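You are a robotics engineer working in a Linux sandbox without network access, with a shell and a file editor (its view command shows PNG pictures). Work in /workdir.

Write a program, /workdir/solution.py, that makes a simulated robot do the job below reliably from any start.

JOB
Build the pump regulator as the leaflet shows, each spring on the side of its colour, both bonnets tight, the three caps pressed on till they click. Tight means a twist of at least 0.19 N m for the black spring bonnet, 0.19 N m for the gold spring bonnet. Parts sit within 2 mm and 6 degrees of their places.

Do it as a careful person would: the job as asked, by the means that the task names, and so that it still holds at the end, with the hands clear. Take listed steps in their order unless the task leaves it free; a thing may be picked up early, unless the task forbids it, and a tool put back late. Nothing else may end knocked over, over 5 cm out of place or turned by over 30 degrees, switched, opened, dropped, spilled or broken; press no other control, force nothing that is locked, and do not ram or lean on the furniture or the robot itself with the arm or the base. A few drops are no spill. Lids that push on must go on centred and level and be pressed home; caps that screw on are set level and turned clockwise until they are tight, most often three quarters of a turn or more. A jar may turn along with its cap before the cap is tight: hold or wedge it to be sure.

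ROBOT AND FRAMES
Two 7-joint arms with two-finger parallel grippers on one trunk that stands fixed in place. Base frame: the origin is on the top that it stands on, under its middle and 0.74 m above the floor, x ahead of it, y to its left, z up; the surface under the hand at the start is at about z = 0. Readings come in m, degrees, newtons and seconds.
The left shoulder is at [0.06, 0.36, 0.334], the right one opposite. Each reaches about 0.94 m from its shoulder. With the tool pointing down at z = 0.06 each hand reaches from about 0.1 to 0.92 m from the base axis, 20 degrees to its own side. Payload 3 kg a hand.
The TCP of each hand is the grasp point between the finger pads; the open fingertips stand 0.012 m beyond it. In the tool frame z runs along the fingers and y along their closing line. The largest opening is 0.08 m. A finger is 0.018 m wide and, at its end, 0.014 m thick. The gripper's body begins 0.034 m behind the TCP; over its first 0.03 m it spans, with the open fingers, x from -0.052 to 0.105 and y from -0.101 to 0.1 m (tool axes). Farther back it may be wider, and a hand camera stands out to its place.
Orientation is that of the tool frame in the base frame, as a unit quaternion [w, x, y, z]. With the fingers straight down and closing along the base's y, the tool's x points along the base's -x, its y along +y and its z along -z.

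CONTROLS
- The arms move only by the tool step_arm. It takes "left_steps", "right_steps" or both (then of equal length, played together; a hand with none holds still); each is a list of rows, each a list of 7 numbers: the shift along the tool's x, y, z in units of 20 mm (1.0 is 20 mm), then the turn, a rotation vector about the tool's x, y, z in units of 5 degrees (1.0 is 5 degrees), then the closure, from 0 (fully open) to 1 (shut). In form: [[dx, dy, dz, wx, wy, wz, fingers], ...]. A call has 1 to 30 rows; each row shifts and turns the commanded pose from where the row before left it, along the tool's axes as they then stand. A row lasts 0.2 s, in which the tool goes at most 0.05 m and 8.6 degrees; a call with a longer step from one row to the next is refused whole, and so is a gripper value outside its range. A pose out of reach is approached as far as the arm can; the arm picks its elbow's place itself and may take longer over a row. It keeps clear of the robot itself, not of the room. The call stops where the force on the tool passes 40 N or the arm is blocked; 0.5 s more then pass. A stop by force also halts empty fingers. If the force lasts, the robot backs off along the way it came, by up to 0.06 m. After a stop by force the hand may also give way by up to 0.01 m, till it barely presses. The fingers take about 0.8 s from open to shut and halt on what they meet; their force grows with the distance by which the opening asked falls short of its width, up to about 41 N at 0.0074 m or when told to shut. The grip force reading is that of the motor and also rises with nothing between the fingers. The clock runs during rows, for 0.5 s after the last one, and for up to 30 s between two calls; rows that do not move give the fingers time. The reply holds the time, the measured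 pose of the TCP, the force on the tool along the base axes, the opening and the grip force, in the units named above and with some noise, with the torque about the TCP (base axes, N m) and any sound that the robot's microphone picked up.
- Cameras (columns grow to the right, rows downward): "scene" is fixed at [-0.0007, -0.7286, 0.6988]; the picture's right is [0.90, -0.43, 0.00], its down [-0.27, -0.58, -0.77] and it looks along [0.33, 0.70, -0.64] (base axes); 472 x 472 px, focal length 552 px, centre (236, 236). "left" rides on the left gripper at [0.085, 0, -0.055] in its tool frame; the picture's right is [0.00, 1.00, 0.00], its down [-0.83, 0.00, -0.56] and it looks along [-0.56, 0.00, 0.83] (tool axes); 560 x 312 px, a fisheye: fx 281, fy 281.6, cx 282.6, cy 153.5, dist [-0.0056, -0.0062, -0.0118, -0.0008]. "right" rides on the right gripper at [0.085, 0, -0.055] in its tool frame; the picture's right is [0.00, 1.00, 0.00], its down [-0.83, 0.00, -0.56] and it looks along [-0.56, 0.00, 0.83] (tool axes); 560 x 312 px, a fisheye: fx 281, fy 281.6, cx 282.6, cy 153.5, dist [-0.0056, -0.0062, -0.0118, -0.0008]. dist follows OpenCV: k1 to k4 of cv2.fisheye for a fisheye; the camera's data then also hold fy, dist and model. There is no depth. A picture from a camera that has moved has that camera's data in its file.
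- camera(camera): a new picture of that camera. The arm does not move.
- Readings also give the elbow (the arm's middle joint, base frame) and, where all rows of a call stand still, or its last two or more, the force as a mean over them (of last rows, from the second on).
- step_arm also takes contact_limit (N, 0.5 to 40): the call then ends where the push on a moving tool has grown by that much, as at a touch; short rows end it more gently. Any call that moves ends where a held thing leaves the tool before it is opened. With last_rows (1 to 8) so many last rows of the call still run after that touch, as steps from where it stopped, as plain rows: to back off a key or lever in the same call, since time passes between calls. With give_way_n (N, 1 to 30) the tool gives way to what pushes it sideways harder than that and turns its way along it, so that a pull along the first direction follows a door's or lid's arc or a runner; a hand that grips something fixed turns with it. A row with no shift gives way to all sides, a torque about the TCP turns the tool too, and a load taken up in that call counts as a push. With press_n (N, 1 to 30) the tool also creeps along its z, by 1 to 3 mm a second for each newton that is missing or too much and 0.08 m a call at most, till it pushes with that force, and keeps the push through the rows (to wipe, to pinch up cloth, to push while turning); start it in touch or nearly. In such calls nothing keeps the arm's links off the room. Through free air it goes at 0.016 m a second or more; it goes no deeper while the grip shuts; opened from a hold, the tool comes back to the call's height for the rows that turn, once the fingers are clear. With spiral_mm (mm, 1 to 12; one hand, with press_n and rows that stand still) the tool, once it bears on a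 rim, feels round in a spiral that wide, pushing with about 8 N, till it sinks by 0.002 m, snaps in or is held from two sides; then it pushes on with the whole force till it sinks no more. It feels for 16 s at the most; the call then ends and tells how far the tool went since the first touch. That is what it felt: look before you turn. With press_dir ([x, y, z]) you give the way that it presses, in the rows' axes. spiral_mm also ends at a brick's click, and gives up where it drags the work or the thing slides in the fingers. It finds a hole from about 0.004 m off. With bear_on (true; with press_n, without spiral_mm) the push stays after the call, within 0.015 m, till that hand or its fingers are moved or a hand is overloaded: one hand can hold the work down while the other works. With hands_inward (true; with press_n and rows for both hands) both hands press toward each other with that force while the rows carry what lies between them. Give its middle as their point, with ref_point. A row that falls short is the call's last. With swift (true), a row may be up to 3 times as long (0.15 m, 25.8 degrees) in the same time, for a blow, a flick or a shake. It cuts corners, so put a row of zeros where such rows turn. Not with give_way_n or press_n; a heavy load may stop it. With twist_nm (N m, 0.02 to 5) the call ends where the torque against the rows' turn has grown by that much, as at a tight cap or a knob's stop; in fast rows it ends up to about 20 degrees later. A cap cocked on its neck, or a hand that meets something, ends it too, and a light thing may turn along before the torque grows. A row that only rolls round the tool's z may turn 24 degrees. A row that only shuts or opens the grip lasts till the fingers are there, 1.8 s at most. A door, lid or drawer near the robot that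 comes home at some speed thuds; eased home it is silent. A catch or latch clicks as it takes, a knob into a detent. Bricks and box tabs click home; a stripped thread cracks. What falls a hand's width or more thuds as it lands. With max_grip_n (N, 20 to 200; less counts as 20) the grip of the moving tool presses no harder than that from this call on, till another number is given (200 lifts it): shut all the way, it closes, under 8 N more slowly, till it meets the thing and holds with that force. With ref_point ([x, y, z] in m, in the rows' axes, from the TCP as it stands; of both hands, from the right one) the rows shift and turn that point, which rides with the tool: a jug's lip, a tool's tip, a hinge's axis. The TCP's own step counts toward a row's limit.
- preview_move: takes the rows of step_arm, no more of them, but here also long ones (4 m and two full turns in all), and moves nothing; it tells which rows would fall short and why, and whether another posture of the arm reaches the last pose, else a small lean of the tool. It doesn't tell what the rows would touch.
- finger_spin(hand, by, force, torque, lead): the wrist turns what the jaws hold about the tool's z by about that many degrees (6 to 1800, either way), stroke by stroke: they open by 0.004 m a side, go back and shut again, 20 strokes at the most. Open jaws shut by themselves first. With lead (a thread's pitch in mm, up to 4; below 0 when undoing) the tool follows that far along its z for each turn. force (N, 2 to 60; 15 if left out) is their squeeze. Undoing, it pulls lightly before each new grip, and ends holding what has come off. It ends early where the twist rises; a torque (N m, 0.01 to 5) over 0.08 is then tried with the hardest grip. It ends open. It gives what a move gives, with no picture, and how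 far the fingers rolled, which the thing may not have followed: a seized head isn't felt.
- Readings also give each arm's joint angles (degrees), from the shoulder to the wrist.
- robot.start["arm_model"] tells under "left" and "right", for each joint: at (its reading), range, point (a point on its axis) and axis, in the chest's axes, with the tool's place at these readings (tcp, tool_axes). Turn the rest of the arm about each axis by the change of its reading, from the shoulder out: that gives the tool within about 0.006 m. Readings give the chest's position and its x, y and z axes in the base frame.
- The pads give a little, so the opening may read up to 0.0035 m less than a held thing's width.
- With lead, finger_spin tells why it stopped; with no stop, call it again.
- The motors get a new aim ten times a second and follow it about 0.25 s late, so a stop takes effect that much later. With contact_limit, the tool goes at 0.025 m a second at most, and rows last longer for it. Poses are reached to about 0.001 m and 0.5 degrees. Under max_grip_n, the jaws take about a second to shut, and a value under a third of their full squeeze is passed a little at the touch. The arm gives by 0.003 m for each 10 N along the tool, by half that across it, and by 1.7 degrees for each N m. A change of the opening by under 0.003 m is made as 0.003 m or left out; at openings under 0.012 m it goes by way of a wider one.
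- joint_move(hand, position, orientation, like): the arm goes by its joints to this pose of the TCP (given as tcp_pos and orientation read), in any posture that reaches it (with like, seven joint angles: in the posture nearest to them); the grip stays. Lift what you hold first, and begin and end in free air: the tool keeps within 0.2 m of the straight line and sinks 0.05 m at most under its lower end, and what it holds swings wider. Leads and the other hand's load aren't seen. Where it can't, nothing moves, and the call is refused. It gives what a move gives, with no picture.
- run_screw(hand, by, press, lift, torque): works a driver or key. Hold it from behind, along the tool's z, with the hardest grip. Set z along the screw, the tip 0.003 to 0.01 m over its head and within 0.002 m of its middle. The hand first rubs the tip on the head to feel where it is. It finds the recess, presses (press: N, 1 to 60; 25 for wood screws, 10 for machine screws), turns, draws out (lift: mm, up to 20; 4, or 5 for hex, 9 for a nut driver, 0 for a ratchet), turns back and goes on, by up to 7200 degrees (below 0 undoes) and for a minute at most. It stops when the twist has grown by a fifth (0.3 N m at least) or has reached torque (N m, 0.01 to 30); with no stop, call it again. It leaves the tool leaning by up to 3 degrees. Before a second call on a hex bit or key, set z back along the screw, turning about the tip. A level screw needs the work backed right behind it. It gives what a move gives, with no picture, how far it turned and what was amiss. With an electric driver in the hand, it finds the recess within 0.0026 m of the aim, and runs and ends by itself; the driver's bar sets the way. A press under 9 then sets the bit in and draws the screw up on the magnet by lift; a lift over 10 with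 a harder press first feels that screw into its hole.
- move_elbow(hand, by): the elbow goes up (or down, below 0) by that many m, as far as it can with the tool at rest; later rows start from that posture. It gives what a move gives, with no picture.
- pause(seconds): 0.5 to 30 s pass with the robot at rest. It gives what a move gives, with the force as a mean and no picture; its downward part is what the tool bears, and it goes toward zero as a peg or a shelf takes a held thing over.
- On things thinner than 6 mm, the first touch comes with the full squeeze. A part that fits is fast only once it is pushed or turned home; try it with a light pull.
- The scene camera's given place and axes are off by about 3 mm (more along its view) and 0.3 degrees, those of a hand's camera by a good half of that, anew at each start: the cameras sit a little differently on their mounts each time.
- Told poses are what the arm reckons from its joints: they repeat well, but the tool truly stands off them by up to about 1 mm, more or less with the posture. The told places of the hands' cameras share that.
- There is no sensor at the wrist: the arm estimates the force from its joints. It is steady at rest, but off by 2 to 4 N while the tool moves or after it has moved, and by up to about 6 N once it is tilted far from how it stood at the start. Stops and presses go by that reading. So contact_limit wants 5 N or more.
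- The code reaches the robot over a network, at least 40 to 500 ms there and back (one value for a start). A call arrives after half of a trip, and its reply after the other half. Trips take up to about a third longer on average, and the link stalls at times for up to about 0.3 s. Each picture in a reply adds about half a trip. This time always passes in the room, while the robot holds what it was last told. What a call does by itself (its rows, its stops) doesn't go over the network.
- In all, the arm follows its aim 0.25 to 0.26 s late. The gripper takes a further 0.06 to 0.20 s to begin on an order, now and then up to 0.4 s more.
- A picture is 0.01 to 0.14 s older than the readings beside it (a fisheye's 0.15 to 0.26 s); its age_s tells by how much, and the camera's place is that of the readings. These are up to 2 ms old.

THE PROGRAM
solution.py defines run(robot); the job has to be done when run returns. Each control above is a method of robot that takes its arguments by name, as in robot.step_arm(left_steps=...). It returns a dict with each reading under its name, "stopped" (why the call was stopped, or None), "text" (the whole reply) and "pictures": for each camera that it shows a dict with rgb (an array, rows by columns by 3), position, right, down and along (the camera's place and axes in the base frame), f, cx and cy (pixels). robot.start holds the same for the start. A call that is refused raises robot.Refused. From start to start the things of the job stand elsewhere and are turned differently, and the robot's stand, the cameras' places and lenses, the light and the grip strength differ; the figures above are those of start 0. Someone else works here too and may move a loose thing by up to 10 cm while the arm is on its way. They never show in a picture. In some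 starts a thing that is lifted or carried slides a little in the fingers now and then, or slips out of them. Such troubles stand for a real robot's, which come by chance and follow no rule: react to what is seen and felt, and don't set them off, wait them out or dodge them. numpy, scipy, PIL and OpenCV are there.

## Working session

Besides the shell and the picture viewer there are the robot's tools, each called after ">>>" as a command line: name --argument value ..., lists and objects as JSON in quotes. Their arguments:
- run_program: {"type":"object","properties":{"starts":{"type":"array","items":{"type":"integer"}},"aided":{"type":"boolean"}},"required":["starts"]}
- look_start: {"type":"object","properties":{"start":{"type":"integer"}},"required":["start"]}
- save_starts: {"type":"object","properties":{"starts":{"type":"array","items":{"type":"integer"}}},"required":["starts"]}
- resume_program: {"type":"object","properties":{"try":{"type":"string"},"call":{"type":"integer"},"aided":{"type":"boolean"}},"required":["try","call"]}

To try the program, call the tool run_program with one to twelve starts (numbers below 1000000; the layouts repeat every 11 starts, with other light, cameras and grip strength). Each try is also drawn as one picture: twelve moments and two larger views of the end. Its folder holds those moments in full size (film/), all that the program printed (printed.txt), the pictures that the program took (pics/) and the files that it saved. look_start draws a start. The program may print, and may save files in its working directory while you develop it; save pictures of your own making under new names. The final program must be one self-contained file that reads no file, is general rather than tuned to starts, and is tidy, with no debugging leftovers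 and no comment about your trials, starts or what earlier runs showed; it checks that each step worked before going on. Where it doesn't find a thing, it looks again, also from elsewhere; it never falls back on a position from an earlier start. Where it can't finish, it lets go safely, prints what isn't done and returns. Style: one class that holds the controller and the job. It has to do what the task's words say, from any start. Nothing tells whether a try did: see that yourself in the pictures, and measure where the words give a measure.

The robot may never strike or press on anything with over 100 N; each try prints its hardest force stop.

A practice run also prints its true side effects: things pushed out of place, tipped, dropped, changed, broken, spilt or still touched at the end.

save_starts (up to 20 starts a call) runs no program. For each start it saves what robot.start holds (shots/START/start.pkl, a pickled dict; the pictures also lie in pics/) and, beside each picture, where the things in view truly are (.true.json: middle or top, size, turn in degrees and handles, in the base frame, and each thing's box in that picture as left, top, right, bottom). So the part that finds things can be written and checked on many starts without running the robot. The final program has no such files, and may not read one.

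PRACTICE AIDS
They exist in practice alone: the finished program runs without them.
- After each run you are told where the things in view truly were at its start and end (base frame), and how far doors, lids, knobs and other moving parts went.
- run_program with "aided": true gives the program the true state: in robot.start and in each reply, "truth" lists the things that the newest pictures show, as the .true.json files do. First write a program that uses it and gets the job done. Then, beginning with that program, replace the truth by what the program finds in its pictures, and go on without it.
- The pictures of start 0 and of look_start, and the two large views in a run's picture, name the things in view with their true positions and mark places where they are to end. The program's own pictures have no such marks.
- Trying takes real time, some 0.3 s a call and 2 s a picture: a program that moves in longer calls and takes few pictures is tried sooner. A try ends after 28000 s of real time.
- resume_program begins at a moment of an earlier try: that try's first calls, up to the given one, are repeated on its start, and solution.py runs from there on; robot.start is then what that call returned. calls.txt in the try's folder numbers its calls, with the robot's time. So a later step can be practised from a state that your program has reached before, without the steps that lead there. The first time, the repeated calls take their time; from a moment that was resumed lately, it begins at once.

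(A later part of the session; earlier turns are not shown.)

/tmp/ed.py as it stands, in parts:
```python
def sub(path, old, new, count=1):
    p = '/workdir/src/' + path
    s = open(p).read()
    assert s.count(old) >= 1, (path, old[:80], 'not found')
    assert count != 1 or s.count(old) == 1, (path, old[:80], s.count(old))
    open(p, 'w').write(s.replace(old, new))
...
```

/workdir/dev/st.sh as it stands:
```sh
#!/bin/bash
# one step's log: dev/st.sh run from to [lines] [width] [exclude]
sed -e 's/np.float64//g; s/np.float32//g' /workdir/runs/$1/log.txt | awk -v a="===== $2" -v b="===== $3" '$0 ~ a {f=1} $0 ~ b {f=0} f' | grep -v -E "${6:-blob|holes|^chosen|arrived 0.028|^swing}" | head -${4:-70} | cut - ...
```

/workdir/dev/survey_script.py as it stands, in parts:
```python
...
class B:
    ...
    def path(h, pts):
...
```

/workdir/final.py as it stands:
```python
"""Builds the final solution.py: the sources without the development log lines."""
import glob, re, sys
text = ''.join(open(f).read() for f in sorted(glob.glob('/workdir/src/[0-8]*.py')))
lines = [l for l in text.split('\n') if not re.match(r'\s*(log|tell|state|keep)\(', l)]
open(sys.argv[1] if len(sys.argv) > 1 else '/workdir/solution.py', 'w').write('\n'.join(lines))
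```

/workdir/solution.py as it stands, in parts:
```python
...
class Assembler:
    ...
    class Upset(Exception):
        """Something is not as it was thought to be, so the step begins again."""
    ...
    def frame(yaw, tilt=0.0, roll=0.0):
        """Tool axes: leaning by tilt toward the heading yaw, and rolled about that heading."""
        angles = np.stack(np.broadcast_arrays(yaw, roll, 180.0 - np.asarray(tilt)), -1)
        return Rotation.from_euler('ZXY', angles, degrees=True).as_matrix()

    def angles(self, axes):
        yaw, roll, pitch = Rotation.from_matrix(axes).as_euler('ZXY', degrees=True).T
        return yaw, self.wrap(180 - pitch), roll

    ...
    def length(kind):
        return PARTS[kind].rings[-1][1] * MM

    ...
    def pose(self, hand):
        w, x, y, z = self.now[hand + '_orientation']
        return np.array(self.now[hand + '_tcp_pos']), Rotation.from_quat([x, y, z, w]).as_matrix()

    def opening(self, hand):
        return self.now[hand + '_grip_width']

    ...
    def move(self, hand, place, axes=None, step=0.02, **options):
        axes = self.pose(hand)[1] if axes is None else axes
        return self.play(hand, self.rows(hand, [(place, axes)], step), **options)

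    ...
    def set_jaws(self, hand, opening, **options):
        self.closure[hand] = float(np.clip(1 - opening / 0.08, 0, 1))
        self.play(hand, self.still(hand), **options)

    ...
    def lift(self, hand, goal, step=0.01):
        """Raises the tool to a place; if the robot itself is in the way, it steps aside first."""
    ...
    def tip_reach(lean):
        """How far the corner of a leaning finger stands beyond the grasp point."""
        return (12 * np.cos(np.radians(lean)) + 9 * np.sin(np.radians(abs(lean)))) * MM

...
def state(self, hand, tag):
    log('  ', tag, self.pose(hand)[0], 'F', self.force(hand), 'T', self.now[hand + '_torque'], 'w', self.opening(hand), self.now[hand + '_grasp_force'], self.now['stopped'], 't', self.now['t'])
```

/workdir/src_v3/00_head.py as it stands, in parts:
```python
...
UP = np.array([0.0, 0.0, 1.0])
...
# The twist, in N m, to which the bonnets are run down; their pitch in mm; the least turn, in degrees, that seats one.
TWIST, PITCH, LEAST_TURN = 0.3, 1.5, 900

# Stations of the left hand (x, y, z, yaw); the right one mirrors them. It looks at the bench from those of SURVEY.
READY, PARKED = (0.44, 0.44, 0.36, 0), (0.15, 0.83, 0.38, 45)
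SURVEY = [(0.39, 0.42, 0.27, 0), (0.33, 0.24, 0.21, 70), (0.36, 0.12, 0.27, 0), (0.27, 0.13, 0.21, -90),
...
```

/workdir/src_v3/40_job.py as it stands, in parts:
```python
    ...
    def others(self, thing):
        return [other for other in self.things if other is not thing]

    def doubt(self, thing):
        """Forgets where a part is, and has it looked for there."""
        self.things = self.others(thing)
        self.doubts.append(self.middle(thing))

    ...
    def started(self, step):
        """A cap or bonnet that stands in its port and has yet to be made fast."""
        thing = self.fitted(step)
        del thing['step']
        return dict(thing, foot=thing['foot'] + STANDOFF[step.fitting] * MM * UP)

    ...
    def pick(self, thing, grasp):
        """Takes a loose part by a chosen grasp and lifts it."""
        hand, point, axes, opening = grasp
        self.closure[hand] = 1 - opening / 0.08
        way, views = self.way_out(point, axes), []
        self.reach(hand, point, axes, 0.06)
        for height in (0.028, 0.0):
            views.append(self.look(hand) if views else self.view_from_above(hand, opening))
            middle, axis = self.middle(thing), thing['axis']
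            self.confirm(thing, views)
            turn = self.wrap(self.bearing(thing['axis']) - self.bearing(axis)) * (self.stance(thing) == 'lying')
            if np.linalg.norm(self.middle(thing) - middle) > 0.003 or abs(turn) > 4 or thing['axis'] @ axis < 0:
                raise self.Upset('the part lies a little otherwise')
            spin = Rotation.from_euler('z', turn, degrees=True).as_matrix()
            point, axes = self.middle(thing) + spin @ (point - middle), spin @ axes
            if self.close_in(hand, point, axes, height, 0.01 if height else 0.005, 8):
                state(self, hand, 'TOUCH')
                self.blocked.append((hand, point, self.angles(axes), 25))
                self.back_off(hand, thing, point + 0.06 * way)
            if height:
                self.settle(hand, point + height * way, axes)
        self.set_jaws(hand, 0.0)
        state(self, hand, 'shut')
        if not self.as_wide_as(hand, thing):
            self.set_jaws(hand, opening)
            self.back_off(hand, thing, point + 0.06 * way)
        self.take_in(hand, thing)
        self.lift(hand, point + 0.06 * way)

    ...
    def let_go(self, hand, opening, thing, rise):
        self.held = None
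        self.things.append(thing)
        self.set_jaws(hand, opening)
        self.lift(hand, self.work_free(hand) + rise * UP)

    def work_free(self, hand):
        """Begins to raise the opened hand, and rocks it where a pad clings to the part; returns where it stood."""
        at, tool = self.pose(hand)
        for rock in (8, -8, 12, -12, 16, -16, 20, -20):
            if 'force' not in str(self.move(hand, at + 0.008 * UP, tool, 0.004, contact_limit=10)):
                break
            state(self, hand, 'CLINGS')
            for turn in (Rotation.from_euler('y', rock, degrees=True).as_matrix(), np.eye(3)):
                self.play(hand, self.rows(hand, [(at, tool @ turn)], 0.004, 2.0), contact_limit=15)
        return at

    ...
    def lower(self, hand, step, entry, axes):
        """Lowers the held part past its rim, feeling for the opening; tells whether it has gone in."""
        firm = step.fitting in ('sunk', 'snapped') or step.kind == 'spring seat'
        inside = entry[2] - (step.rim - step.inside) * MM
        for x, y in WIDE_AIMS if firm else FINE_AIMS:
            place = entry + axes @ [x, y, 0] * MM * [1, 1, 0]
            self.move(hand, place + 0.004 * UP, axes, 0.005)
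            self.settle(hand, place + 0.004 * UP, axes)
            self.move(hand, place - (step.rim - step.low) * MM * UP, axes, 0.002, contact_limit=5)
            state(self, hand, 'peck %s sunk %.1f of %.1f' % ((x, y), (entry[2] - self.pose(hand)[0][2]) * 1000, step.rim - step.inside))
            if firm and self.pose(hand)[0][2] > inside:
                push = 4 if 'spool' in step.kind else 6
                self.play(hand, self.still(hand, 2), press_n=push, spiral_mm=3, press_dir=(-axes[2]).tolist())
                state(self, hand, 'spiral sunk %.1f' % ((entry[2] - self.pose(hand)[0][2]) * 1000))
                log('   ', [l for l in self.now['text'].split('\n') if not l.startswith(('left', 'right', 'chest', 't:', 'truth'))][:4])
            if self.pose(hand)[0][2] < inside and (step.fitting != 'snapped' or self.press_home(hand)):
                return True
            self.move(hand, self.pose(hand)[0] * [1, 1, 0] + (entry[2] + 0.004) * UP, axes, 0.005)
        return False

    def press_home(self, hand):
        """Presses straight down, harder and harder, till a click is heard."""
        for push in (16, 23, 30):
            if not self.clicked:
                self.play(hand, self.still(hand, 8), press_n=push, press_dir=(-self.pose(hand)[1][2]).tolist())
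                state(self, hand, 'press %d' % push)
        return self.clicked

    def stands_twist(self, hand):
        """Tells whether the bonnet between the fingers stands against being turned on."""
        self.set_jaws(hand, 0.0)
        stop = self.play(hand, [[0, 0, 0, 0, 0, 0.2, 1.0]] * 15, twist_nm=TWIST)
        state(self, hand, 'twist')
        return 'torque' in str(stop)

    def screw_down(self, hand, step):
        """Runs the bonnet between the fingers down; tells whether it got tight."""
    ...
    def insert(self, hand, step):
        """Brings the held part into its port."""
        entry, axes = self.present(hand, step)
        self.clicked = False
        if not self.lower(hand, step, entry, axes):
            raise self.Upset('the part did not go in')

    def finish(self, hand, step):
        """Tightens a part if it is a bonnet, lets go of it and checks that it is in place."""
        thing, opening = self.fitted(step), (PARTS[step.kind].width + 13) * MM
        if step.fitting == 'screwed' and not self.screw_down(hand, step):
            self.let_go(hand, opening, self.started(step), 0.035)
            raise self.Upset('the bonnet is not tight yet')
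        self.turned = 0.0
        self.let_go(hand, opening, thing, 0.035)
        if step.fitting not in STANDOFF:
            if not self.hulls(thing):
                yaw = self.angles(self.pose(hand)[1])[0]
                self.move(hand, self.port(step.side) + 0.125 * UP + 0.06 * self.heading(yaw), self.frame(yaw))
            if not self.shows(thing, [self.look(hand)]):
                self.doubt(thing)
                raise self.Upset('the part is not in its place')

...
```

View /workdir/runs/044_start94/film.png

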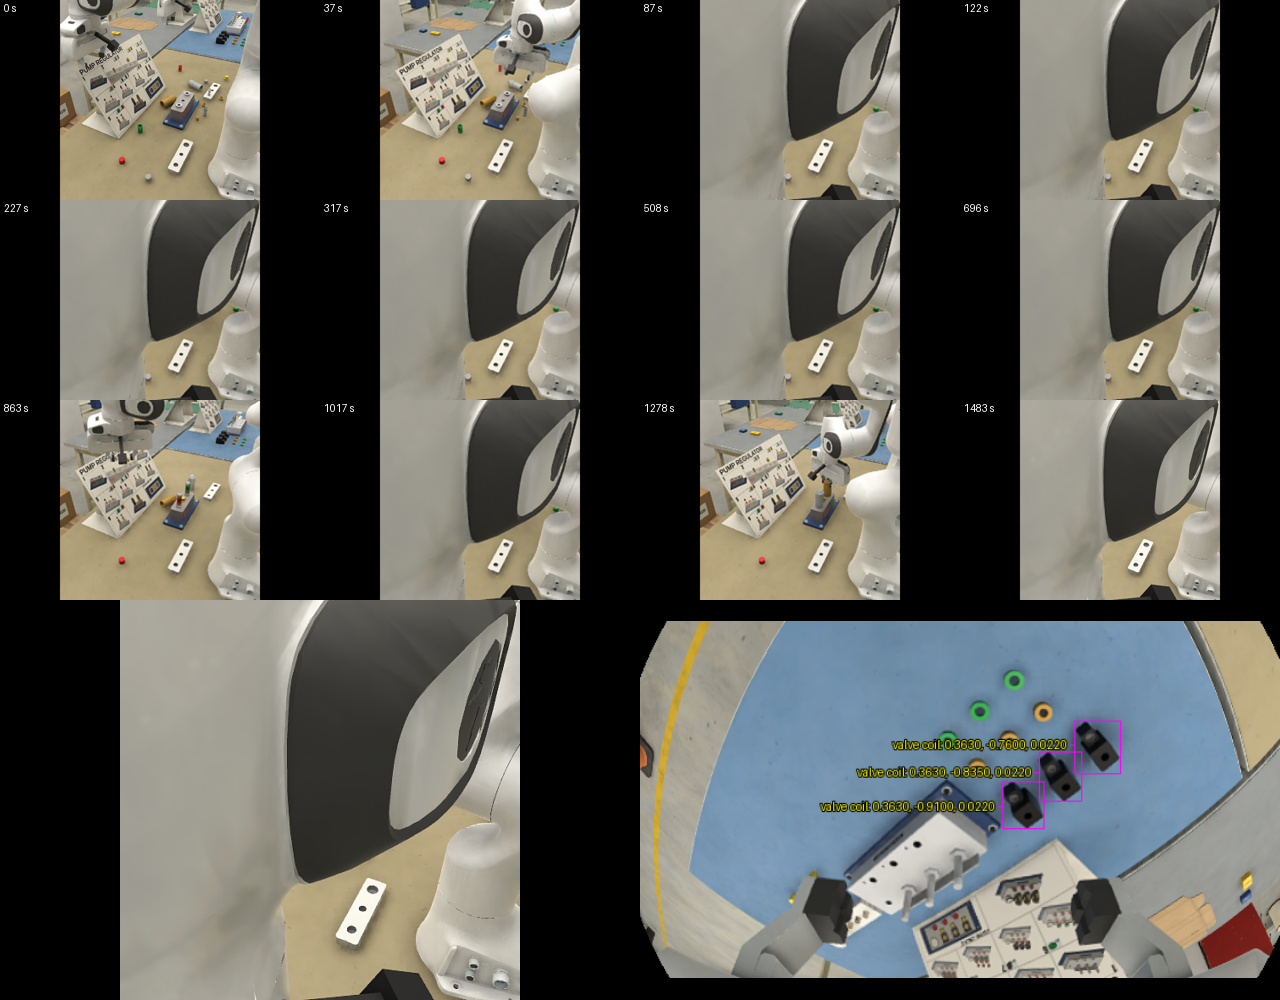

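```bash
cd /workdir; ls runs/044_start94/pics | tail -4; for p in 16 23 30; do echo "press $p: $(cat runs/03[3-9]*/log.txt runs/04*/log.txt | grep -c "^   press $p")"; done; grep -A3 -B4 "^   press 30" runs/0[34]*/log.txt | cut -c1-170 | head -70; grep -h "^   press 23" runs/0[34]*/log.txt | awk '{print}' | sed -e 's/.*\] w /w /' | awk '{print $3}' | sort -n | uniq -c | head -30
```

```text
727_right.json
727_right.png
738_right.json
738_right.png
press 16: 142
press 23: 77
press 30: 4
runs/030_start60/log.txt-   peck (0, 0) sunk 10.4 of 6.5 [0.3199 0.0775 0.1578] F [1.7 0.8 3.1] T [-0.27, 0.25, 0.01] w 0.0201 33.5 stopped in row 9 (right hand): the for
runs/030_start60/log.txt-   press 16 [0.3204 0.0782 0.1575] F [ 0.3 -3.1 16.2] T [-0.37, 0.2, 0.06] w 0.0201 33.4 None t 1410.9
runs/030_start60/log.txt-   press 23 [0.3205 0.0781 0.1574] F [-1.1 -3.3 22.6] T [-0.36, 0.22, 0.06] w 0.0201 34.1 None t 1413.1
runs/030_start60/log.txt-   heard snap
runs/030_start60/log.txt:   press 30 [0.3203 0.078  0.1561] F [-1.8 -8.5 31. ] T [-0.42, 0.27, 0.05] w 0.0201 33.6 None t 1415.3
runs/030_start60/log.txt-===== green tamper cap -1 1418.2
runs/030_start60/log.txt-  try 14.6 right [ 0.3188 -0.0972  0.02  ] [90 33  0] 0.041 (np.float64(0.016), np.float64(0.0), 17, 18)
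runs/030_start60/log.txt-chosen after 0
--
runs/034_start61/log.txt-    ['the right tool went since the first touch: [0.0005, -0.0008, 0.0001]', 'stopped in row 2 (right hand): it sank and bears again, or is held 
runs/034_start61/log.txt-   press 16 [0.3198 0.082  0.1576] F [-2.  -1.1 15.3] T [-0.07, 0.24, 0.06] w 0.0238 31.0 None t 1313.1
runs/034_start61/log.txt-   press 23 [0.3198 0.082  0.1574] F [-3.8 -3.7 22.5] T [-0.1, 0.24, 0.05] w 0.0238 31.4 None t 1315.3
runs/034_start61/log.txt-   heard snap
runs/034_start61/log.txt:   press 30 [0.3195 0.0819 0.1564] F [-5.5 -6.8 29.5] T [-0.07, 0.2, 0.07] w 0.0238 30.4 None t 1317.5
runs/034_start61/log.txt-travel right [0.3191 0.1302 0.2   ] [-0.  0.  0.] top 0.2 miss 0.0006 None [37.9, 12.4, 24.6, 125.0, -7.3, 44.1, 67.4]
runs/034_start61/log.txt-  [pic 93 views_from t=1324.3]
runs/034_start61/log.txt-   shows jet cap 0.86 [np.float64(0.84)]
--
runs/038_start71/log.txt-   peck (0, 0) sunk 10.5 of 6.5 [0.3204 0.0778 0.1574] F [-0.8  1.   1.3] T [0.01, 0.0, 0.23] w 0.0201 34.6 stopped in row 10 (right hand): the f
runs/038_start71/log.txt-   press 16 [0.3208 0.0783 0.157 ] F [-5.  -4.5 16.5] T [-0.03, -0.09, 0.16] w 0.0201 34.9 None t 1627.2
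runs/038_start71/log.txt-   press 23 [0.3207 0.0783 0.1568] F [-4.  -6.4 23. ] T [-0.05, -0.09, 0.17] w 0.0201 35.5 None t 1629.4
runs/038_start71/log.txt-   heard snap
runs/038_start71/log.txt:   press 30 [0.3212 0.0779 0.1534] F [ -4.3 -10.4  29.3] T [-0.14, 0.08, 0.13] w 0.0201 35.1 None t 1631.6
runs/038_start71/log.txt-===== green tamper cap -1 1635.3
runs/038_start71/log.txt-travel right [ 0.44 -0.44  0.36] [-0.  0.  0.] top 0.36 miss 0.0003 None [8.8, -31.0, -18.4, 143.4, -10.2, 66.8, -3.0]
runs/038_start71/log.txt-swing right [-78.2, -13.6, -0.9, 126.6, -0.3, 67.1, -34.0] None 1645.4
--
runs/039_start73/log.txt-   peck (0, 0) sunk 10.6 of 6.5 [0.3205 0.1783 0.1581] F [-1.2 -1.3  3.6] T [0.4, -0.18, -0.07] w 0.0203 24.7 stopped in row 10 (right hand): the
runs/039_start73/log.txt-   press 16 [0.3205 0.1784 0.1579] F [-3.9 -7.2 17.2] T [0.3, 0.0, -0.01] w 0.0203 25.4 None t 1239.9
runs/039_start73/log.txt-   press 23 [0.3209 0.1786 0.1573] F [-4.7 -9.2 22.8] T [0.28, 0.0, -0.01] w 0.0203 24.7 None t 1242.1
runs/039_start73/log.txt-   heard snap
runs/039_start73/log.txt:   press 30 [0.3214 0.178  0.1515] F [ -4.3 -13.7  31.7] T [0.27, 0.07, 0.14] w 0.0203 25.0 None t 1244.3
runs/039_start73/log.txt-===== green tamper cap -1 1248.0
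runs/039_start73/log.txt-  try 0.0 right [0.4121 0.1546 0.017 ] [160   0   0] 0.041
runs/039_start73/log.txt-chosen after 0
--
runs/039_start73/log.txt-    ['the right tool went since the first touch: [-0.0001, -0.0001, -0.0085]', 'stopped in row 2 (right hand): it sank and bears again, or is hel
runs/039_start73/log.txt-   press 16 [0.3213 0.0826 0.1563] F [-2.  -4.4 16.5] T [0.14, 0.02, 0.12] w 0.0241 25.0 None t 1280.5
runs/039_start73/log.txt-   press 23 [0.3215 0.0825 0.1552] F [-3.6 -6.1 22.8] T [0.11, -0.07, 0.04] w 0.0241 24.8 None t 1282.6
runs/039_start73/log.txt-   heard snap
runs/039_start73/log.txt:   press 30 [0.3212 0.0819 0.1536] F [-5.9 -9.5 31.2] T [-0.06, -0.02, -0.04] w 0.0241 24.9 None t 1284.8
runs/039_start73/log.txt-travel right [0.3204 0.1301 0.2   ] [-0.  0.  0.] top 0.2 miss 0.0006 None [86.5, 12.4, -24.8, 125.1, 7.2, 43.9, 56.9]
runs/039_start73/log.txt-  [pic 95 views_from t=1291.2]
runs/039_start73/log.txt-   shows jet cap 0.88 [np.float64(0.87)]
      1 20.3
      1 20.5
      1 20.6
      1 20.8
      3 21.0
      2 21.8
      1 22.0
      1 22.7
      1 22.8
      3 22.9
      1 23.0
      1 24.0
      1 24.2
      1 24.3
      2 24.7
      1 24.8
      1 25.0
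      2 25.1
      1 25.5
      1 26.0
      2 26.6
      1 26.7
      1 27.0
      2 27.4
      1 27.9
      1 28.3
      1 28.5
      1 28.6
      1 28.8
      1 29.1
```

```bash
cd /workdir; cat /tmp/ed.py; python3 - <<'EOF'
import sys; sys.path.insert(0, '/tmp')
from ed import *
f = '/workdir/src/40_job.py'
sub(f, "for rock in (8, -8, 12, -12, 16, -16, 20, -20):", "for rock in (0, 8, -8, 12, -12, 16, -16, 20, -20):")
sub(f, """                raise self.Upset('the part lies a little otherwise')""",
"""                thing['trims'] = thing.get('trims', 0) + 1
                if thing['trims'] > 2:
                    self.doubt(thing)
                raise self.Upset('the part lies a little otherwise')""")
sub(f, "if self.pose(hand)[0][2] < inside and (step.fitting != 'snapped' or self.press_home(hand)):", "if self.pose(hand)[0][2] < inside:")
sub(f, '''    def press_home(self, hand):
        """Presses straight down, harder and harder, till a click is heard."""
        for push in (16, 23, 30):
''', '''    def press(self, hand, pushes):
        """Presses straight down, harder and harder, till a click is heard."""
        for push in pushes:
''')
sub(f, '''    def stands_twist(self, hand):''', '''    def press_home(self, hand, step):
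        """Presses a cap till it clicks: in the grip, then with the shut fingertips, since the pads may slide on it."""
        if self.press(hand, GRIP_PUSHES):
            return True
        cap, axes = self.started(step), self.frame(self.angles(self.pose(hand)[1])[0])
        top = cap['foot'] + (self.length(step.kind) + self.tip_reach(0)) * UP
        self.let_go(hand, self.opening(hand) + 0.014, cap, 0.035)
        self.set_jaws(hand, 0.0)
        self.move(hand, top + 0.008 * UP, axes, 0.005)
        self.move(hand, top - 0.005 * UP, axes, 0.002, contact_limit=5)
        state(self, hand, 'on top %.1f' % ((self.pose(hand)[0] - top)[2] * 1000))
        self.press(hand, TIP_PUSHES)
        self.lift(hand, top + 0.01 * UP)
        self.things = self.others(cap)
        return self.clicked

    def stands_twist(self, hand):''')
sub(f, '''        """Tightens a part if it is a bonnet, lets go of it and checks that it is in place."""''', '''        """Makes a part fast if it is a bonnet or a cap, lets go of it and checks that it is in place."""''')
sub(f, '''        if step.fitting == 'screwed' and not self.screw_down(hand, step):
            self.let_go(hand, opening, self.started(step), 0.035)
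            raise self.Upset('the bonnet is not tight yet')''', '''        fasten = {'screwed': self.screw_down, 'snapped': self.press_home}.get(step.fitting)
        if fasten and not fasten(hand, step):
            self.let_go(hand, opening, self.started(step), 0.035)
            raise self.Upset('the part is not fast yet')''')
sub('/workdir/src/00_head.py', "TWIST, PITCH, LEAST_TURN = 0.3, 1.5, 900\n", "TWIST, PITCH, LEAST_TURN = 0.3, 1.5, 900\n# The pushes, in N, that are tried on a cap while it is in the grip, and then with the fingertips on its top.\nGRIP_PUSHES, TIP_PUSHES = (16, 23), (23, 30)\n")
EOF
cat build.sh; ./build.sh; echo "GRIP_PUSHES = (7,)" >> solution.py; python3 -m py_compile solution.py; tail -3 solution.py
```

```text
def sub(path, old, new, count=1):
    p = '/workdir/src/' + path
    s = open(p).read()
    assert s.count(old) >= 1, (path, old[:80], 'not found')
    assert count != 1 or s.count(old) == 1, (path, old[:80], s.count(old))
    open(p, 'w').write(s.replace(old, new))
def between(path, start, end, new):
    p = '/workdir/src/' + path
    s = open(p).read()
    assert s.count(start) == 1, (start, s.count(start))
    i = s.index(start); j = s.index(end, i + 1) if end else len(s)
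    open(p, 'w').write(s[:i] + new + s[j:])
#!/bin/bash
# dev build: numbered sources plus optional experiment file
cd /workdir; cat $(ls src/[0-9]*.py) "$@" > solution.py; python3 -m py_compile solution.py
def state(self, hand, tag):
    log('  ', tag, self.pose(hand)[0], 'F', self.force(hand), 'T', self.now[hand + '_torque'], 'w', self.opening(hand), self.now[hand + '_grasp_force'], self.now['stopped'], 't', self.now['t'])
GRIP_PUSHES = (7,)Traceback (most recent call last):
  File "<stdin>", line 4, in <module>
  File "/tmp/ed.py", line 3, in sub
    s = open(p).read()
        ~~~~^^^
FileNotFoundError: [Errno 2] No such file or directory: '/workdir/src//workdir/src/40_job.py'
```

View /workdir/runs/044_start94/pics/738_right.png

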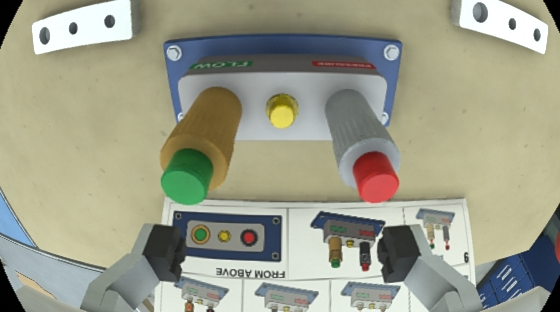

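```bash
cd /workdir; python3 - <<'EOF'
import sys; sys.path.insert(0, '/tmp')
from ed import *
f = '40_job.py'
sub(f, "for rock in (8, -8, 12, -12, 16, -16, 20, -20):", "for rock in (0, 8, -8, 12, -12, 16, -16, 20, -20):")
sub(f, """                raise self.Upset('the part lies a little otherwise')""",
"""                thing['trims'] = thing.get('trims', 0) + 1
                if thing['trims'] > 2:
                    self.doubt(thing)
                raise self.Upset('the part lies a little otherwise')""")
sub(f, "if self.pose(hand)[0][2] < inside and (step.fitting != 'snapped' or self.press_home(hand)):", "if self.pose(hand)[0][2] < inside:")
sub(f, '''    def press_home(self, hand):
        """Presses straight down, harder and harder, till a click is heard."""
        for push in (16, 23, 30):
''', '''    def press(self, hand, pushes):
        """Presses straight down, harder and harder, till a click is heard."""
        for push in pushes:
''')
sub(f, '''    def stands_twist(self, hand):''', '''    def press_home(self, hand, step):
        """Presses a cap till it clicks: in the grip, then with the shut fingertips, since the pads may slide on it."""
        if self.press(hand, GRIP_PUSHES):
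            return True
        cap, axes = self.started(step), self.frame(self.angles(self.pose(hand)[1])[0])
        top = cap['foot'] + (self.length(step.kind) + self.tip_reach(0)) * UP
        self.let_go(hand, self.opening(hand) + 0.014, cap, 0.035)
        self.set_jaws(hand, 0.0)
        self.move(hand, top + 0.008 * UP, axes, 0.005)
        self.move(hand, top - 0.005 * UP, axes, 0.002, contact_limit=5)
        state(self, hand, 'on top %.1f' % ((self.pose(hand)[0] - top)[2] * 1000))
        self.press(hand, TIP_PUSHES)
        self.lift(hand, top + 0.01 * UP)
        self.things = self.others(cap)
        return self.clicked

    def stands_twist(self, hand):''')
sub(f, '''        """Tightens a part if it is a bonnet, lets go of it and checks that it is in place."""''', '''        """Makes a part fast if it is a bonnet or a cap, lets go of it and checks that it is in place."""''')
sub(f, '''        if step.fitting == 'screwed' and not self.screw_down(hand, step):
            self.let_go(hand, opening, self.started(step), 0.035)
            raise self.Upset('the bonnet is not tight yet')''', '''        fasten = {'screwed': self.screw_down, 'snapped': self.press_home}.get(step.fitting)
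        if fasten and not fasten(hand, step):
            self.let_go(hand, opening, self.started(step), 0.035)
            raise self.Upset('the part is not fast yet')''')
sub('00_head.py', "TWIST, PITCH, LEAST_TURN = 0.3, 1.5, 900\n", "TWIST, PITCH, LEAST_TURN = 0.3, 1.5, 900\n# The pushes, in N, that are tried on a cap while it is in the grip, and then with the fingertips on its top.\nGRIP_PUSHES, TIP_PUSHES = (16, 23), (23, 30)\n")
EOF
./build.sh; echo "GRIP_PUSHES = (7,)" >> solution.py; python3 -m py_compile solution.py; tail -2 solution.py | cut -c1-80; grep -n "GRIP_PUSHES" solution.py
```

```text
    log('  ', tag, self.pose(hand)[0], 'F', self.force(hand), 'T', self.now[hand
GRIP_PUSHES = (7,)
58:GRIP_PUSHES, TIP_PUSHES = (16, 23), (23, 30)
1685:        if self.press(hand, GRIP_PUSHES):
1857:GRIP_PUSHES = (7,)
```

>>> run_program --starts '[97,98,100,103]' --aided true

```text
start 97: the program ran to its end; ended at 1443 s after 656 calls; force stops 0; side effects: none; picture: runs/045_start97/film.png
truly, at the start (base frame, m): pressure spool middle [0.173, -0.227, 0.033], turned -76.0 degrees; spring seat middle [0.114, 0.199, 0.008], turned -68.0 degrees; red regulator spring middle [0.159, -0.062, 0.018], turned -148.0 degrees; spring guide middle [0.13, -0.151, 0.011], turned 72.0 degrees; flow spool middle [0.379, 0.071, 0.027], turned 73.0 degrees; spring seat middle [0.277, -0.261, 0.008], turned 24.0 degrees; green regulator spring middle [0.252, 0.025, 0.018], turned 27.0 degrees; spring guide middle [0.309, 0.058, 0.011], turned -119.0 degrees; damping jet middle [0.379, -0.05, 0.009], turned -115.0 degrees; black spring bonnet middle [0.452, -0.343, 0.017], turned 59.0 degrees; red tamper cap middle [0.161, 0.177, 0.009], turned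 148.0 degrees; gold spring bonnet middle [0.424, 0.233, 0.019], turned 97.0 degrees; green tamper cap middle [0.113, -0.081, 0.009], turned 158.0 degrees; jet cap middle [0.421, 0.029, 0.012], turned -164.0 degrees; regulator leaflet middle [0.574, -0.039, 0.133], turned -88.0 degrees
truly, at the end (base frame, m): black spring bonnet middle [0.32, -0.022, 0.109], turned 86.0 degrees; red tamper cap middle [0.32, -0.022, 0.148], turned 17.0 degrees; gold spring bonnet middle [0.32, -0.118, 0.109], turned 79.0 degrees; green tamper cap middle [0.32, -0.118, 0.148], turned -1.0 degrees; jet cap middle [0.32, -0.07, 0.071], turned -154.0 degrees; valve coil middle [0.364, -0.96, 0.022], turned -90.0 degrees

start 98: the program ran to its end; ended at 1435 s after 648 calls; force stops 0; side effects: none; picture: runs/045_start98/film.png
truly, at the start (base frame, m): pressure spool middle [0.249, 0.015, 0.033], turned -104.0 degrees; spring seat middle [0.121, 0.085, 0.008], turned -143.0 degrees; red regulator spring middle [0.335, -0.071, 0.018], turned -73.0 degrees; spring guide middle [0.192, 0.12, 0.011], turned -51.0 degrees; flow spool middle [0.296, 0.329, 0.027], turned 151.0 degrees; spring seat middle [0.344, -0.357, 0.008], turned 9.0 degrees; green regulator spring middle [0.279, 0.476, 0.018], turned -141.0 degrees; spring guide middle [0.38, 0.091, 0.011], turned 5.0 degrees; damping jet middle [0.15, 0.236, 0.009], turned -158.0 degrees; black spring bonnet middle [0.39, -0.034, 0.017], turned -83.0 degrees; red tamper cap middle [0.11, 0.207, 0.009], turned -79.0 degrees; gold spring bonnet middle [0.358, 0.425, 0.019], turned 152.0 degrees; green tamper cap middle [0.375, -0.163, 0.009], turned 2.0 degrees; jet cap middle [0.394, 0.222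, 0.012], turned -16.0 degrees; regulator leaflet middle [0.577, 0.132, 0.133], turned -91.0 degrees; right spool carrier middle [0.23, 0.32, 0.009], turned -90.0 degrees
truly, at the end (base frame, m): black spring bonnet middle [0.32, 0.128, 0.109], turned 79.0 degrees; red tamper cap middle [0.32, 0.128, 0.148], turned -179.0 degrees; gold spring bonnet middle [0.32, 0.032, 0.109], turned -14.0 degrees; green tamper cap middle [0.32, 0.032, 0.148], turned 2.0 degrees; jet cap middle [0.32, 0.08, 0.071], turned -15.0 degrees; valve coil middle [0.363, -0.81, 0.022], turned -90.0 degrees; valve coil middle [0.363, -0.885, 0.022], turned -90.0 degrees; valve coil middle [0.363, -0.96, 0.022], turned -90.0 degrees

start 100: the program ran to its end; ended at 1435 s after 745 calls; force stops 0; side effects: none; picture: runs/045_start100/film.png
truly, at the start (base frame, m): pressure spool middle [0.254, -0.275, 0.033], turned -102.0 degrees; flow spool middle [0.385, -0.065, 0.027], turned 112.0 degrees; spring seat middle [0.371, -0.368, 0.008], turned 28.0 degrees; green regulator spring middle [0.311, 0.34, 0.018], turned -76.0 degrees; spring guide middle [0.249, -0.165, 0.011], turned -31.0 degrees; damping jet middle [0.222, -0.125, 0.009], turned -103.0 degrees; black spring bonnet middle [0.485, -0.312, 0.017], turned -33.0 degrees; gold spring bonnet middle [0.245, -0.017, 0.019], turned 78.0 degrees; green tamper cap middle [0.102, -0.209, 0.009], turned 111.0 degrees; regulator leaflet middle [0.534, -0.001, 0.133], turned -92.0 degrees; left spool carrier middle [0.243, -0.324, 0.009], turned -102.0 degrees
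truly, at the end (base frame, m): black spring bonnet middle [0.32, -0.022, 0.109], turned 42.0 degrees; red tamper cap middle [0.32, -0.022, 0.148], turned -53.0 degrees; gold spring bonnet middle [0.32, -0.118, 0.109], turned -58.0 degrees; green tamper cap middle [0.32, -0.118, 0.148], turned -159.0 degrees; jet cap middle [0.32, -0.07, 0.071], turned 149.0 degrees; valve coil middle [0.364, -0.96, 0.022], turned -90.0 degrees

start 103: the program ran to its end; ended at 1332 s after 695 calls; force stops 1, the hardest at 40 N; side effects: none; picture: runs/045_start103/film.png
truly, at the start (base frame, m): pressure spool middle [0.203, -0.002, 0.033], turned -90.0 degrees; spring seat middle [0.303, 0.368, 0.008], turned 18.0 degrees; red regulator spring middle [0.146, 0.07, 0.018], turned 13.0 degrees; spring guide middle [0.268, 0.166, 0.011], turned 136.0 degrees; flow spool middle [0.237, 0.241, 0.027], turned -42.0 degrees; spring seat middle [0.428, -0.083, 0.008], turned -8.0 degrees; green regulator spring middle [0.192, 0.132, 0.018], turned 108.0 degrees; spring guide middle [0.363, 0.429, 0.011], turned 151.0 degrees; damping jet middle [0.227, -0.154, 0.009], turned 170.0 degrees; black spring bonnet middle [0.34, -0.022, 0.017], turned -7.0 degrees; red tamper cap middle [0.307, 0.252, 0.009], turned -89.0 degrees; gold spring bonnet middle [0.158, 0.222, 0.019], turned 137.0 degrees; green tamper cap middle [0.212, 0.082, 0.009], turned -112.0 degrees; jet cap middle [0.139, -0.071, 0.012], turned 41.0 degrees; regulator leaflet middle [0.567, 0.161, 0.133], turned -90.0 degrees; right spool carrier middle [0.23, 0.37, 0.009], turned -90.0 degrees
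truly, at the end (base frame, m): spring seat middle [0.32, 0.082, 0.086], turned -149.0 degrees; spring guide middle [0.32, 0.083, 0.122], turned 96.0 degrees; green regulator spring middle [0.32, 0.083, 0.105], turned -34.0 degrees; black spring bonnet middle [0.32, 0.178, 0.109], turned -22.0 degrees; red tamper cap middle [0.32, 0.178, 0.148], turned 0.0 degrees; gold spring bonnet middle [0.32, 0.082, 0.109], turned -129.0 degrees; green tamper cap middle [0.32, 0.082, 0.148], turned -102.0 degrees; jet cap middle [0.32, 0.13, 0.071], turned -142.0 degrees; valve coil middle [0.364, -0.835, 0.022], turned -90.0 degrees; valve coil middle [0.364, -0.76, 0.022], turned -90.0 degrees; valve coil middle [0.364, -0.91, 0.022], turned -90.0 degrees
```

```bash
cd /workdir; python3 dev/sum.py 045; grep -h -E "^   (press|on top|heard|CLINGS)" runs/045*/log.txt | cut -c1-130; for s in 97 98 100 103; do cat runs/045_start$s/printed.txt; done
```

```text
## 045_start100 L1 end 1434.7 cal [0.77, 0.78] press ['23', '23', '23'] spin [1461, 1395] pecks {'green regulator spring -1': 2}
   low {'sits guide': 0.43}
    spring seat -1 : LOST, has slipped out, LR
    gold spring bonnet -1 : set3.9, something has been moved, LR, set-0.3
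## 045_start103 L4 end 1332.1 cal [0.75, 0.78] press ['23', '23', '23'] spin [1495, 1391] pecks {}
   low {'confirm': 0.49, 'sits guide': 0.34, 'sits bonnet': 0.48}
    jet cap 0 : FORCE press 40
    spring seat -1 : something has been moved, LR, SIDESTEP
## 045_start97 L9 end 1442.4 cal [0.76, 0.76] press ['23', '23', '23'] spin [1461, 1394] pecks {}
   low {'sits guide': 0.37}
    spring seat -1 : something has been moved, LR
    gold spring bonnet -1 : set0.3, LOST, has slipped out, LR
## 045_start98 L10 end 1434.4 cal [0.74, 0.74] press ['23', '23', '23'] spin [1676, 1622] pecks {}
   low {'sits spool': 0.49, 'sits guide': 0.4, 'sits bonnet': 0.47}
    black spring bonnet 1 : set-0.4, set-0.1, NOT TIGHT
   press 7 [ 0.3211 -0.0702  0.0846] F [-0.5 -2.1  6.7] T [0.01, 0.0, -0.15] w 0.0168 37.9 None t 243.2
   on top 0.0 [ 0.3216 -0.0702  0.096 ] F [0.5 0.2 1.7] T [0.04, -0.04, -0.14] w 0.0 29.5 stopped in row 6 (right hand): the force
   heard snap
   press 23 [ 0.3213 -0.0702  0.0946] F [-3.9 -4.6 23.8] T [-0.21, 0.17, -0.12] w 0.0 29.0 None t 253.5
   heard thud
   press 7 [ 0.3216 -0.0224  0.157 ] F [ 0.  -2.   6.9] T [0.22, -0.08, 0.08] w 0.0202 37.9 None t 1350.2
   on top 0.0 [ 0.3213 -0.0222  0.171 ] F [3.7 1.3 3.2] T [-0.24, 0.23, 0.1] w 0.0 29.0 stopped in row 6 (right hand): the force o
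   heard snap
   press 23 [ 0.3211 -0.0223  0.1698] F [-5.8 -5.4 23. ] T [-0.27, -0.06, 0.07] w 0.0 28.7 None t 1360.4
   press 7 [ 0.3172 -0.1185  0.1571] F [-1.6  0.4  7. ] T [0.43, -0.21, -0.08] w 0.0235 37.9 None t 1408.2
   on top 0.0 [ 0.3204 -0.1184  0.171 ] F [-0.6 -0.3  1.4] T [0.03, -0.16, 0.01] w 0.0 29.3 stopped in row 7 (left hand): the forc
   heard snap
   press 23 [ 0.3204 -0.1186  0.1695] F [-5.7  6.9 22.4] T [0.27, -0.27, 0.1] w 0.0 29.7 None t 1418.4
   press 7 [0.3211 0.1296 0.0841] F [-3.9  4.  14.7] T [-0.01, -0.03, -0.04] w 0.017 21.0 None t 264.7
   on top -0.8 [0.319  0.1301 0.0952] F [-2.   2.2  0. ] T [-0.14, -0.2, -0.12] w 0.0 16.2 stopped in row 7 (left hand): the force
   heard snap
   press 23 [0.3187 0.1302 0.094 ] F [-2.   1.5 -0.8] T [-0.06, -0.18, 0.03] w 0.0 0.0 stopped in row 3 (left hand): the force on 
   press 7 [0.3154 0.179  0.1591] F [ 0.2 -1.4  6.7] T [0.03, 0.14, 0.19] w 0.0205 21.2 None t 1257.4
   on top 0.0 [0.3195 0.1788 0.171 ] F [-0.2  0.1  2.5] T [-0.2, 0.22, 0.33] w 0.0 15.1 stopped in row 6 (right hand): the force o
   heard snap
   press 23 [0.3196 0.1789 0.1699] F [-4.7 -8.4 24.2] T [-0.37, 0.19, 0.24] w 0.0 15.2 None t 1268.4
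   press 7 [0.3204 0.0828 0.1576] F [ 1.1 -0.4  6.8] T [-0.13, 0.36, 0.11] w 0.0237 21.3 None t 1303.1
   on top 0.1 [0.3201 0.0838 0.1711] F [0.  1.1 2.1] T [-0.16, 0.28, 0.09] w 0.0 16.6 stopped in row 6 (right hand): the force on 
   heard snap
   press 23 [0.3198 0.0837 0.1698] F [-4.  -7.  22.8] T [-0.18, 0.38, 0.18] w 0.0 16.6 None t 1313.7
   press 7 [ 0.3197 -0.0707  0.0843] F [2.  2.1 7. ] T [-0.13, 0.2, 0.14] w 0.0166 28.0 None t 254.7
   on top -0.3 [ 0.3197 -0.0701  0.0957] F [1.4 0.2 2.5] T [-0.04, 0.15, 0.13] w 0.0 21.8 stopped in row 7 (left hand): the force 
   heard snap
   press 23 [ 0.3196 -0.0699  0.0945] F [-3.5  7.2 23.3] T [0.18, 0.19, 0.13] w 0.0 22.4 None t 266.7
   press 7 [ 0.3206 -0.0223  0.1576] F [-1.9 -0.3  6.7] T [-0.17, -0.22, 0.01] w 0.02 28.3 None t 1338.2
   on top -0.1 [ 0.3197 -0.022   0.1709] F [-1.3  0.8  2.5] T [-0.16, -0.12, 0.1] w 0.0 21.7 stopped in row 6 (right hand): the fo
   heard snap
   press 23 [ 0.3197 -0.0221  0.1695] F [-6.5 -5.7 22.6] T [-0.26, -0.03, 0.15] w 0.0 21.9 None t 1350.2
   press 7 [ 0.321  -0.1186  0.1574] F [2.5 2.4 6.5] T [0.12, 0.34, 0.16] w 0.0241 28.0 None t 1411.7
   on top 0.0 [ 0.3194 -0.1185  0.171 ] F [2.7 1.  2.1] T [-0.13, 0.32, 0.08] w 0.0 21.5 stopped in row 7 (left hand): the force o
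   heard snap
   press 23 [ 0.3193 -0.1182  0.1695] F [-3.5  8.8 23.8] T [0.14, 0.33, 0.05] w 0.0 21.8 None t 1423.7
   press 7 [0.3208 0.0797 0.0846] F [-2.8  3.2  5.2] T [0.07, -0.34, -0.11] w 0.0171 21.3 None t 321.7
   on top -0.4 [0.3196 0.0807 0.0956] F [-0.5  1.9  0.2] T [-0.05, -0.21, 0.09] w 0.0 15.8 stopped in row 6 (right hand): the forc
   heard snap
   press 23 [0.3199 0.0811 0.0944] F [-2.8 -4.3 23.3] T [-0.07, -0.03, 0.05] w 0.0 15.7 None t 333.8
   press 7 [0.3201 0.1288 0.1571] F [-1.2  0.5  8.8] T [-0.27, -0.16, 0.04] w 0.0204 20.8 None t 1333.5
   on top -0.3 [0.32   0.1281 0.1707] F [-0.4  2.7  1.4] T [-0.22, 0.0, 0.06] w 0.0 15.0 stopped in row 7 (right hand): the force 
   heard snap
   press 23 [0.3199 0.1279 0.1695] F [-5.5 -5.4 22.7] T [-0.33, 0.01, 0.03] w 0.0 14.9 None t 1345.6
   press 7 [0.3218 0.0315 0.1583] F [-0.2  2.   6.5] T [-0.04, 0.13, 0.14] w 0.024 20.7 None t 1406.0
   on top -0.2 [0.3216 0.0316 0.1708] F [0.5 0.8 1.7] T [-0.09, 0.06, 0.04] w 0.0 16.9 stopped in row 6 (left hand): the force on 
   heard snap
   press 23 [0.3214 0.0315 0.1698] F [-6.   7.1 23.4] T [0.05, 0.1, 0.09] w 0.0 17.2 None t 1418.0
```

```bash
cd /workdir; grep -n "NOT TIGHT" dev/sum.py; dev/st.sh 045_start98 "black spring" "gold spring" 200 230 | grep -E "spin|twist|UPSET|peck|CLINGS|set down|sits"; dev/st.sh 045_start98 "gold spring" "red tamper" 200 230 | grep -E "spin|twist|UPSET|peck|CLINGS"
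```

```text
22:        elif w[0]=='twist' and 'torque grew' not in l: add('NOT TIGHT')
   set down -0.4 [ 0.4238 -0.0646  0.0372] F [ 1.   1.5 -1.9] T [-0.04, 0.02, -0.11] w 0.072 20.7 stopped in row 10 (right hand): the force on the tool changed by as much as was asked; the commanded pose now lies on the row's line
   set down -0.1 [ 0.3856 -0.105   0.0565] F [-0.3  1.5  0.9] T [0.09, -0.22, 0.2] w 0.0342 20.7 stopped in row 9 (right hand): the force on the tool changed by as much as was asked; the commanded pose now lies on the row's line, 
   sits black spring bonnet 0.47 [-0.  -0.7  2.8] w 0.0348 0.0348
   peck (0, 0) sunk 55.5 of 51.0 [0.3205 0.1271 0.1407] F [ 0.7 -0.3 -0.9] T [0.06, 0.08, 0.09] w 0.0348 21.2 stopped in row 30 (left hand): the force on the tool changed by as much as was asked; the commanded pose now lies on the
   spin 720.0 [0.32   0.1277 0.1385] F [0.6 0.3 0.2] T [-0.05, 0.12, 0.0] w 0.0537 0.0 None t 965.9
   spin 720.0 [0.3203 0.1279 0.1349] F [1.4 1.  1.4] T [-0.09, 0.15, 0.12] w 0.0537 0.1 None t 1017.1
   spin 192.0 [0.3202 0.1281 0.1336] F [1.  0.6 0.3] T [-0.08, 0.27, 0.11] w 0.054 0.1 the twist at the wrist rose to the torque asked for t 1043.2
   twist [0.3203 0.1281 0.1335] F [-0.4 -0.3  0.1] T [-0.08, 0.05, 0.42] w 0.0342 21.5 None t 1049.7
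   spin 44.0 [0.3202 0.1285 0.1336] F [0.8 0.8 1.4] T [-0.1, 0.19, 0.11] w 0.0525 0.1 the twist at the wrist rose to the torque asked for t 1073.0
   twist [0.3201 0.1285 0.1336] F [0.4 1.8 1.7] T [-0.19, 0.12, -0.05] w 0.0345 20.7 stopped in row 3 (left hand): the torque grew by the amount asked; the commanded pose is now the measured one t 1076.2
   peck (0, 0) sunk 55.3 of 51.0 [0.3218 0.032  0.1405] F [ 1.8  0.1 -2.3] T [-0.04, 0.14, 0.14] w 0.0387 21.3 stopped in row 30 (left hand): the force on the tool changed by as much as was asked; the commanded pose now lies on th
   spin 720.0 [0.3204 0.0317 0.1384] F [0.2 1.5 1.4] T [-0.12, 0.01, 0.12] w 0.0597 0.0 None t 1194.3
   spin 720.0 [0.3199 0.0321 0.1361] F [1.2 1.2 0.5] T [-0.12, 0.17, 0.09] w 0.0597 0.0 None t 1246.0
   spin 182.0 [0.3205 0.0321 0.1353] F [ 0.  -1.   0.9] T [0.1, 0.16, -0.01] w 0.0588 0.0 the twist at the wrist rose to the torque asked for t 1272.3
   twist [0.3204 0.0319 0.1352] F [ 0.8 -1.1  1.5] T [0.12, 0.08, 0.04] w 0.0381 19.7 stopped in row 12 (left hand): the torque grew by the amount asked; the commanded pose is now the measured one t 1278.8
```

```bash
cd /workdir; rm -rf src_v4; cp -r src src_v4; python3 final.py; python3 -m py_compile solution.py && echo compiled; wc -l solution.py; awk 'length > 120 {print FILENAME": "FNR": "length}' solution.py; grep -n -E "log\(|tell\(|state\(|keep\(|truth|open\(|pickle|aided|TODO|start [0-9]" solution.py; grep -n "print(" solution.py; grep -n "#" solution.py | cut -c1-150; python3 - <<'EOF'
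import ast, re
src = open('/workdir/solution.py').read()
tree = ast.parse(src)
names = [n.name for n in ast.walk(tree) if isinstance(n, ast.FunctionDef)]
print('unused funcs', [n for n in names if len(re.findall(r'\b' + n + r'\b', src)) < 2])
consts = [t.id for n in tree.body if isinstance(n, ast.Assign) for tt in n.targets for t in ast.walk(tt) if isinstance(t, ast.Name)]
print('unused consts', [n for n in consts if len(re.findall(r'\b' + n + r'\b', src)) < 2])
for f in ast.walk(tree):
    if isinstance(f, ast.FunctionDef):
        st = {n.id for n in ast.walk(f) if isinstance(n, ast.Name) and isinstance(n.ctx, ast.Store)} | {a.arg for a in f.args.args}
        ld = {n.id for n in ast.walk(f) if isinstance(n, ast.Name) and isinstance(n.ctx, ast.Load)}
        u = st - ld - {'_', 'self', 'cls'}
        if u: print(f.name, u)
EOF
```

```text
compiled
1774 solution.py
1747:                print(f'The {step.kind} was fitted, but does not show in its place.')
1757:            print(f'Not done ({reason}): ' + ', '.join(step.kind for step in self.steps_left()))
1770:                print(f'The hand is not clear yet: {reason}')
14:# A part is a turned shape; its rings are (from, to, radius) along the axis, in mm from the foot. 'grip' is the height
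15:# of the grasp point over the foot, 'width' what the jaws then hold, 'lies' the slopes in degrees at which it can lie.
32:# The leaflet's steps: the part, its port (1 red, 0 middle, -1 green), how it is fitted, and four heights of its foot
33:# in mm: where it meets what it goes into, where it is surely in, how low the hand may bring it, and where it ends.
49:# How far, in mm, the parts that have to be made fast stand over their places before that.
51:# Where, in mm along the tool's x and y, a part is tried in its opening: with a feeling spiral, or by touch alone.
55:# The twist, in N m, to which the bonnets are run down; their pitch in mm; the least turn, in degrees, that seats one.
57:# The pushes, in N, that are tried on a cap while it is in the grip, and then with the fingertips on its top.
60:# Stations of the left hand (x, y, z, yaw); the right one mirrors them. It looks at the bench from those of SURVEY.
64:# Where each hand looks at the body from: the port, the height and the yaw.
67:# The hand as prisms, in mm in the tool frame: half the width along y, and the outline in x and z.
73:# The tilts of the tool, in degrees, that are weighed for taking a part, and for one that is held.
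76:# How the tool may lean toward the foot of a lying part, and roll about that part, in degrees.
78:# The place of a hand's camera in the tool frame.
81:# The part of the bench that is searched, in x and y.
83:# The height map of the bench: its corner, its cell and its size in cells.
85:# The margins, in m, by which the room round the hand is rated.
88:# Colours as (red - green, green - blue) over brightness, in a picture balanced on the bench's own colour.
91:# From how strong a tint on a pixel counts as showing a colour; blue is told from grey by its strength.
93:# Fisheye pictures are redrawn as those of a pinhole camera with this size and focal length.
130:    # ---------------------------------------------------------------- geometry
206:    # ---------------------------------------------------------------- kinematics
251:    # ---------------------------------------------------------------- room to move
375:    # ---------------------------------------------------------------- motion
547:    # ---------------------------------------------------------------- grasps
749:    # ---------------------------------------------------------------- pictures
851:    # ---------------------------------------------------------------- fitting edges
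953:    # ---------------------------------------------------------------- finding the fixtures
1074:    # ---------------------------------------------------------------- finding the parts
1226:    # ---------------------------------------------------------------- keeping track of the parts
1360:    # ---------------------------------------------------------------- taking and setting down
1568:    # ---------------------------------------------------------------- fitting the parts
unused funcs ['__init__']
unused consts []
```

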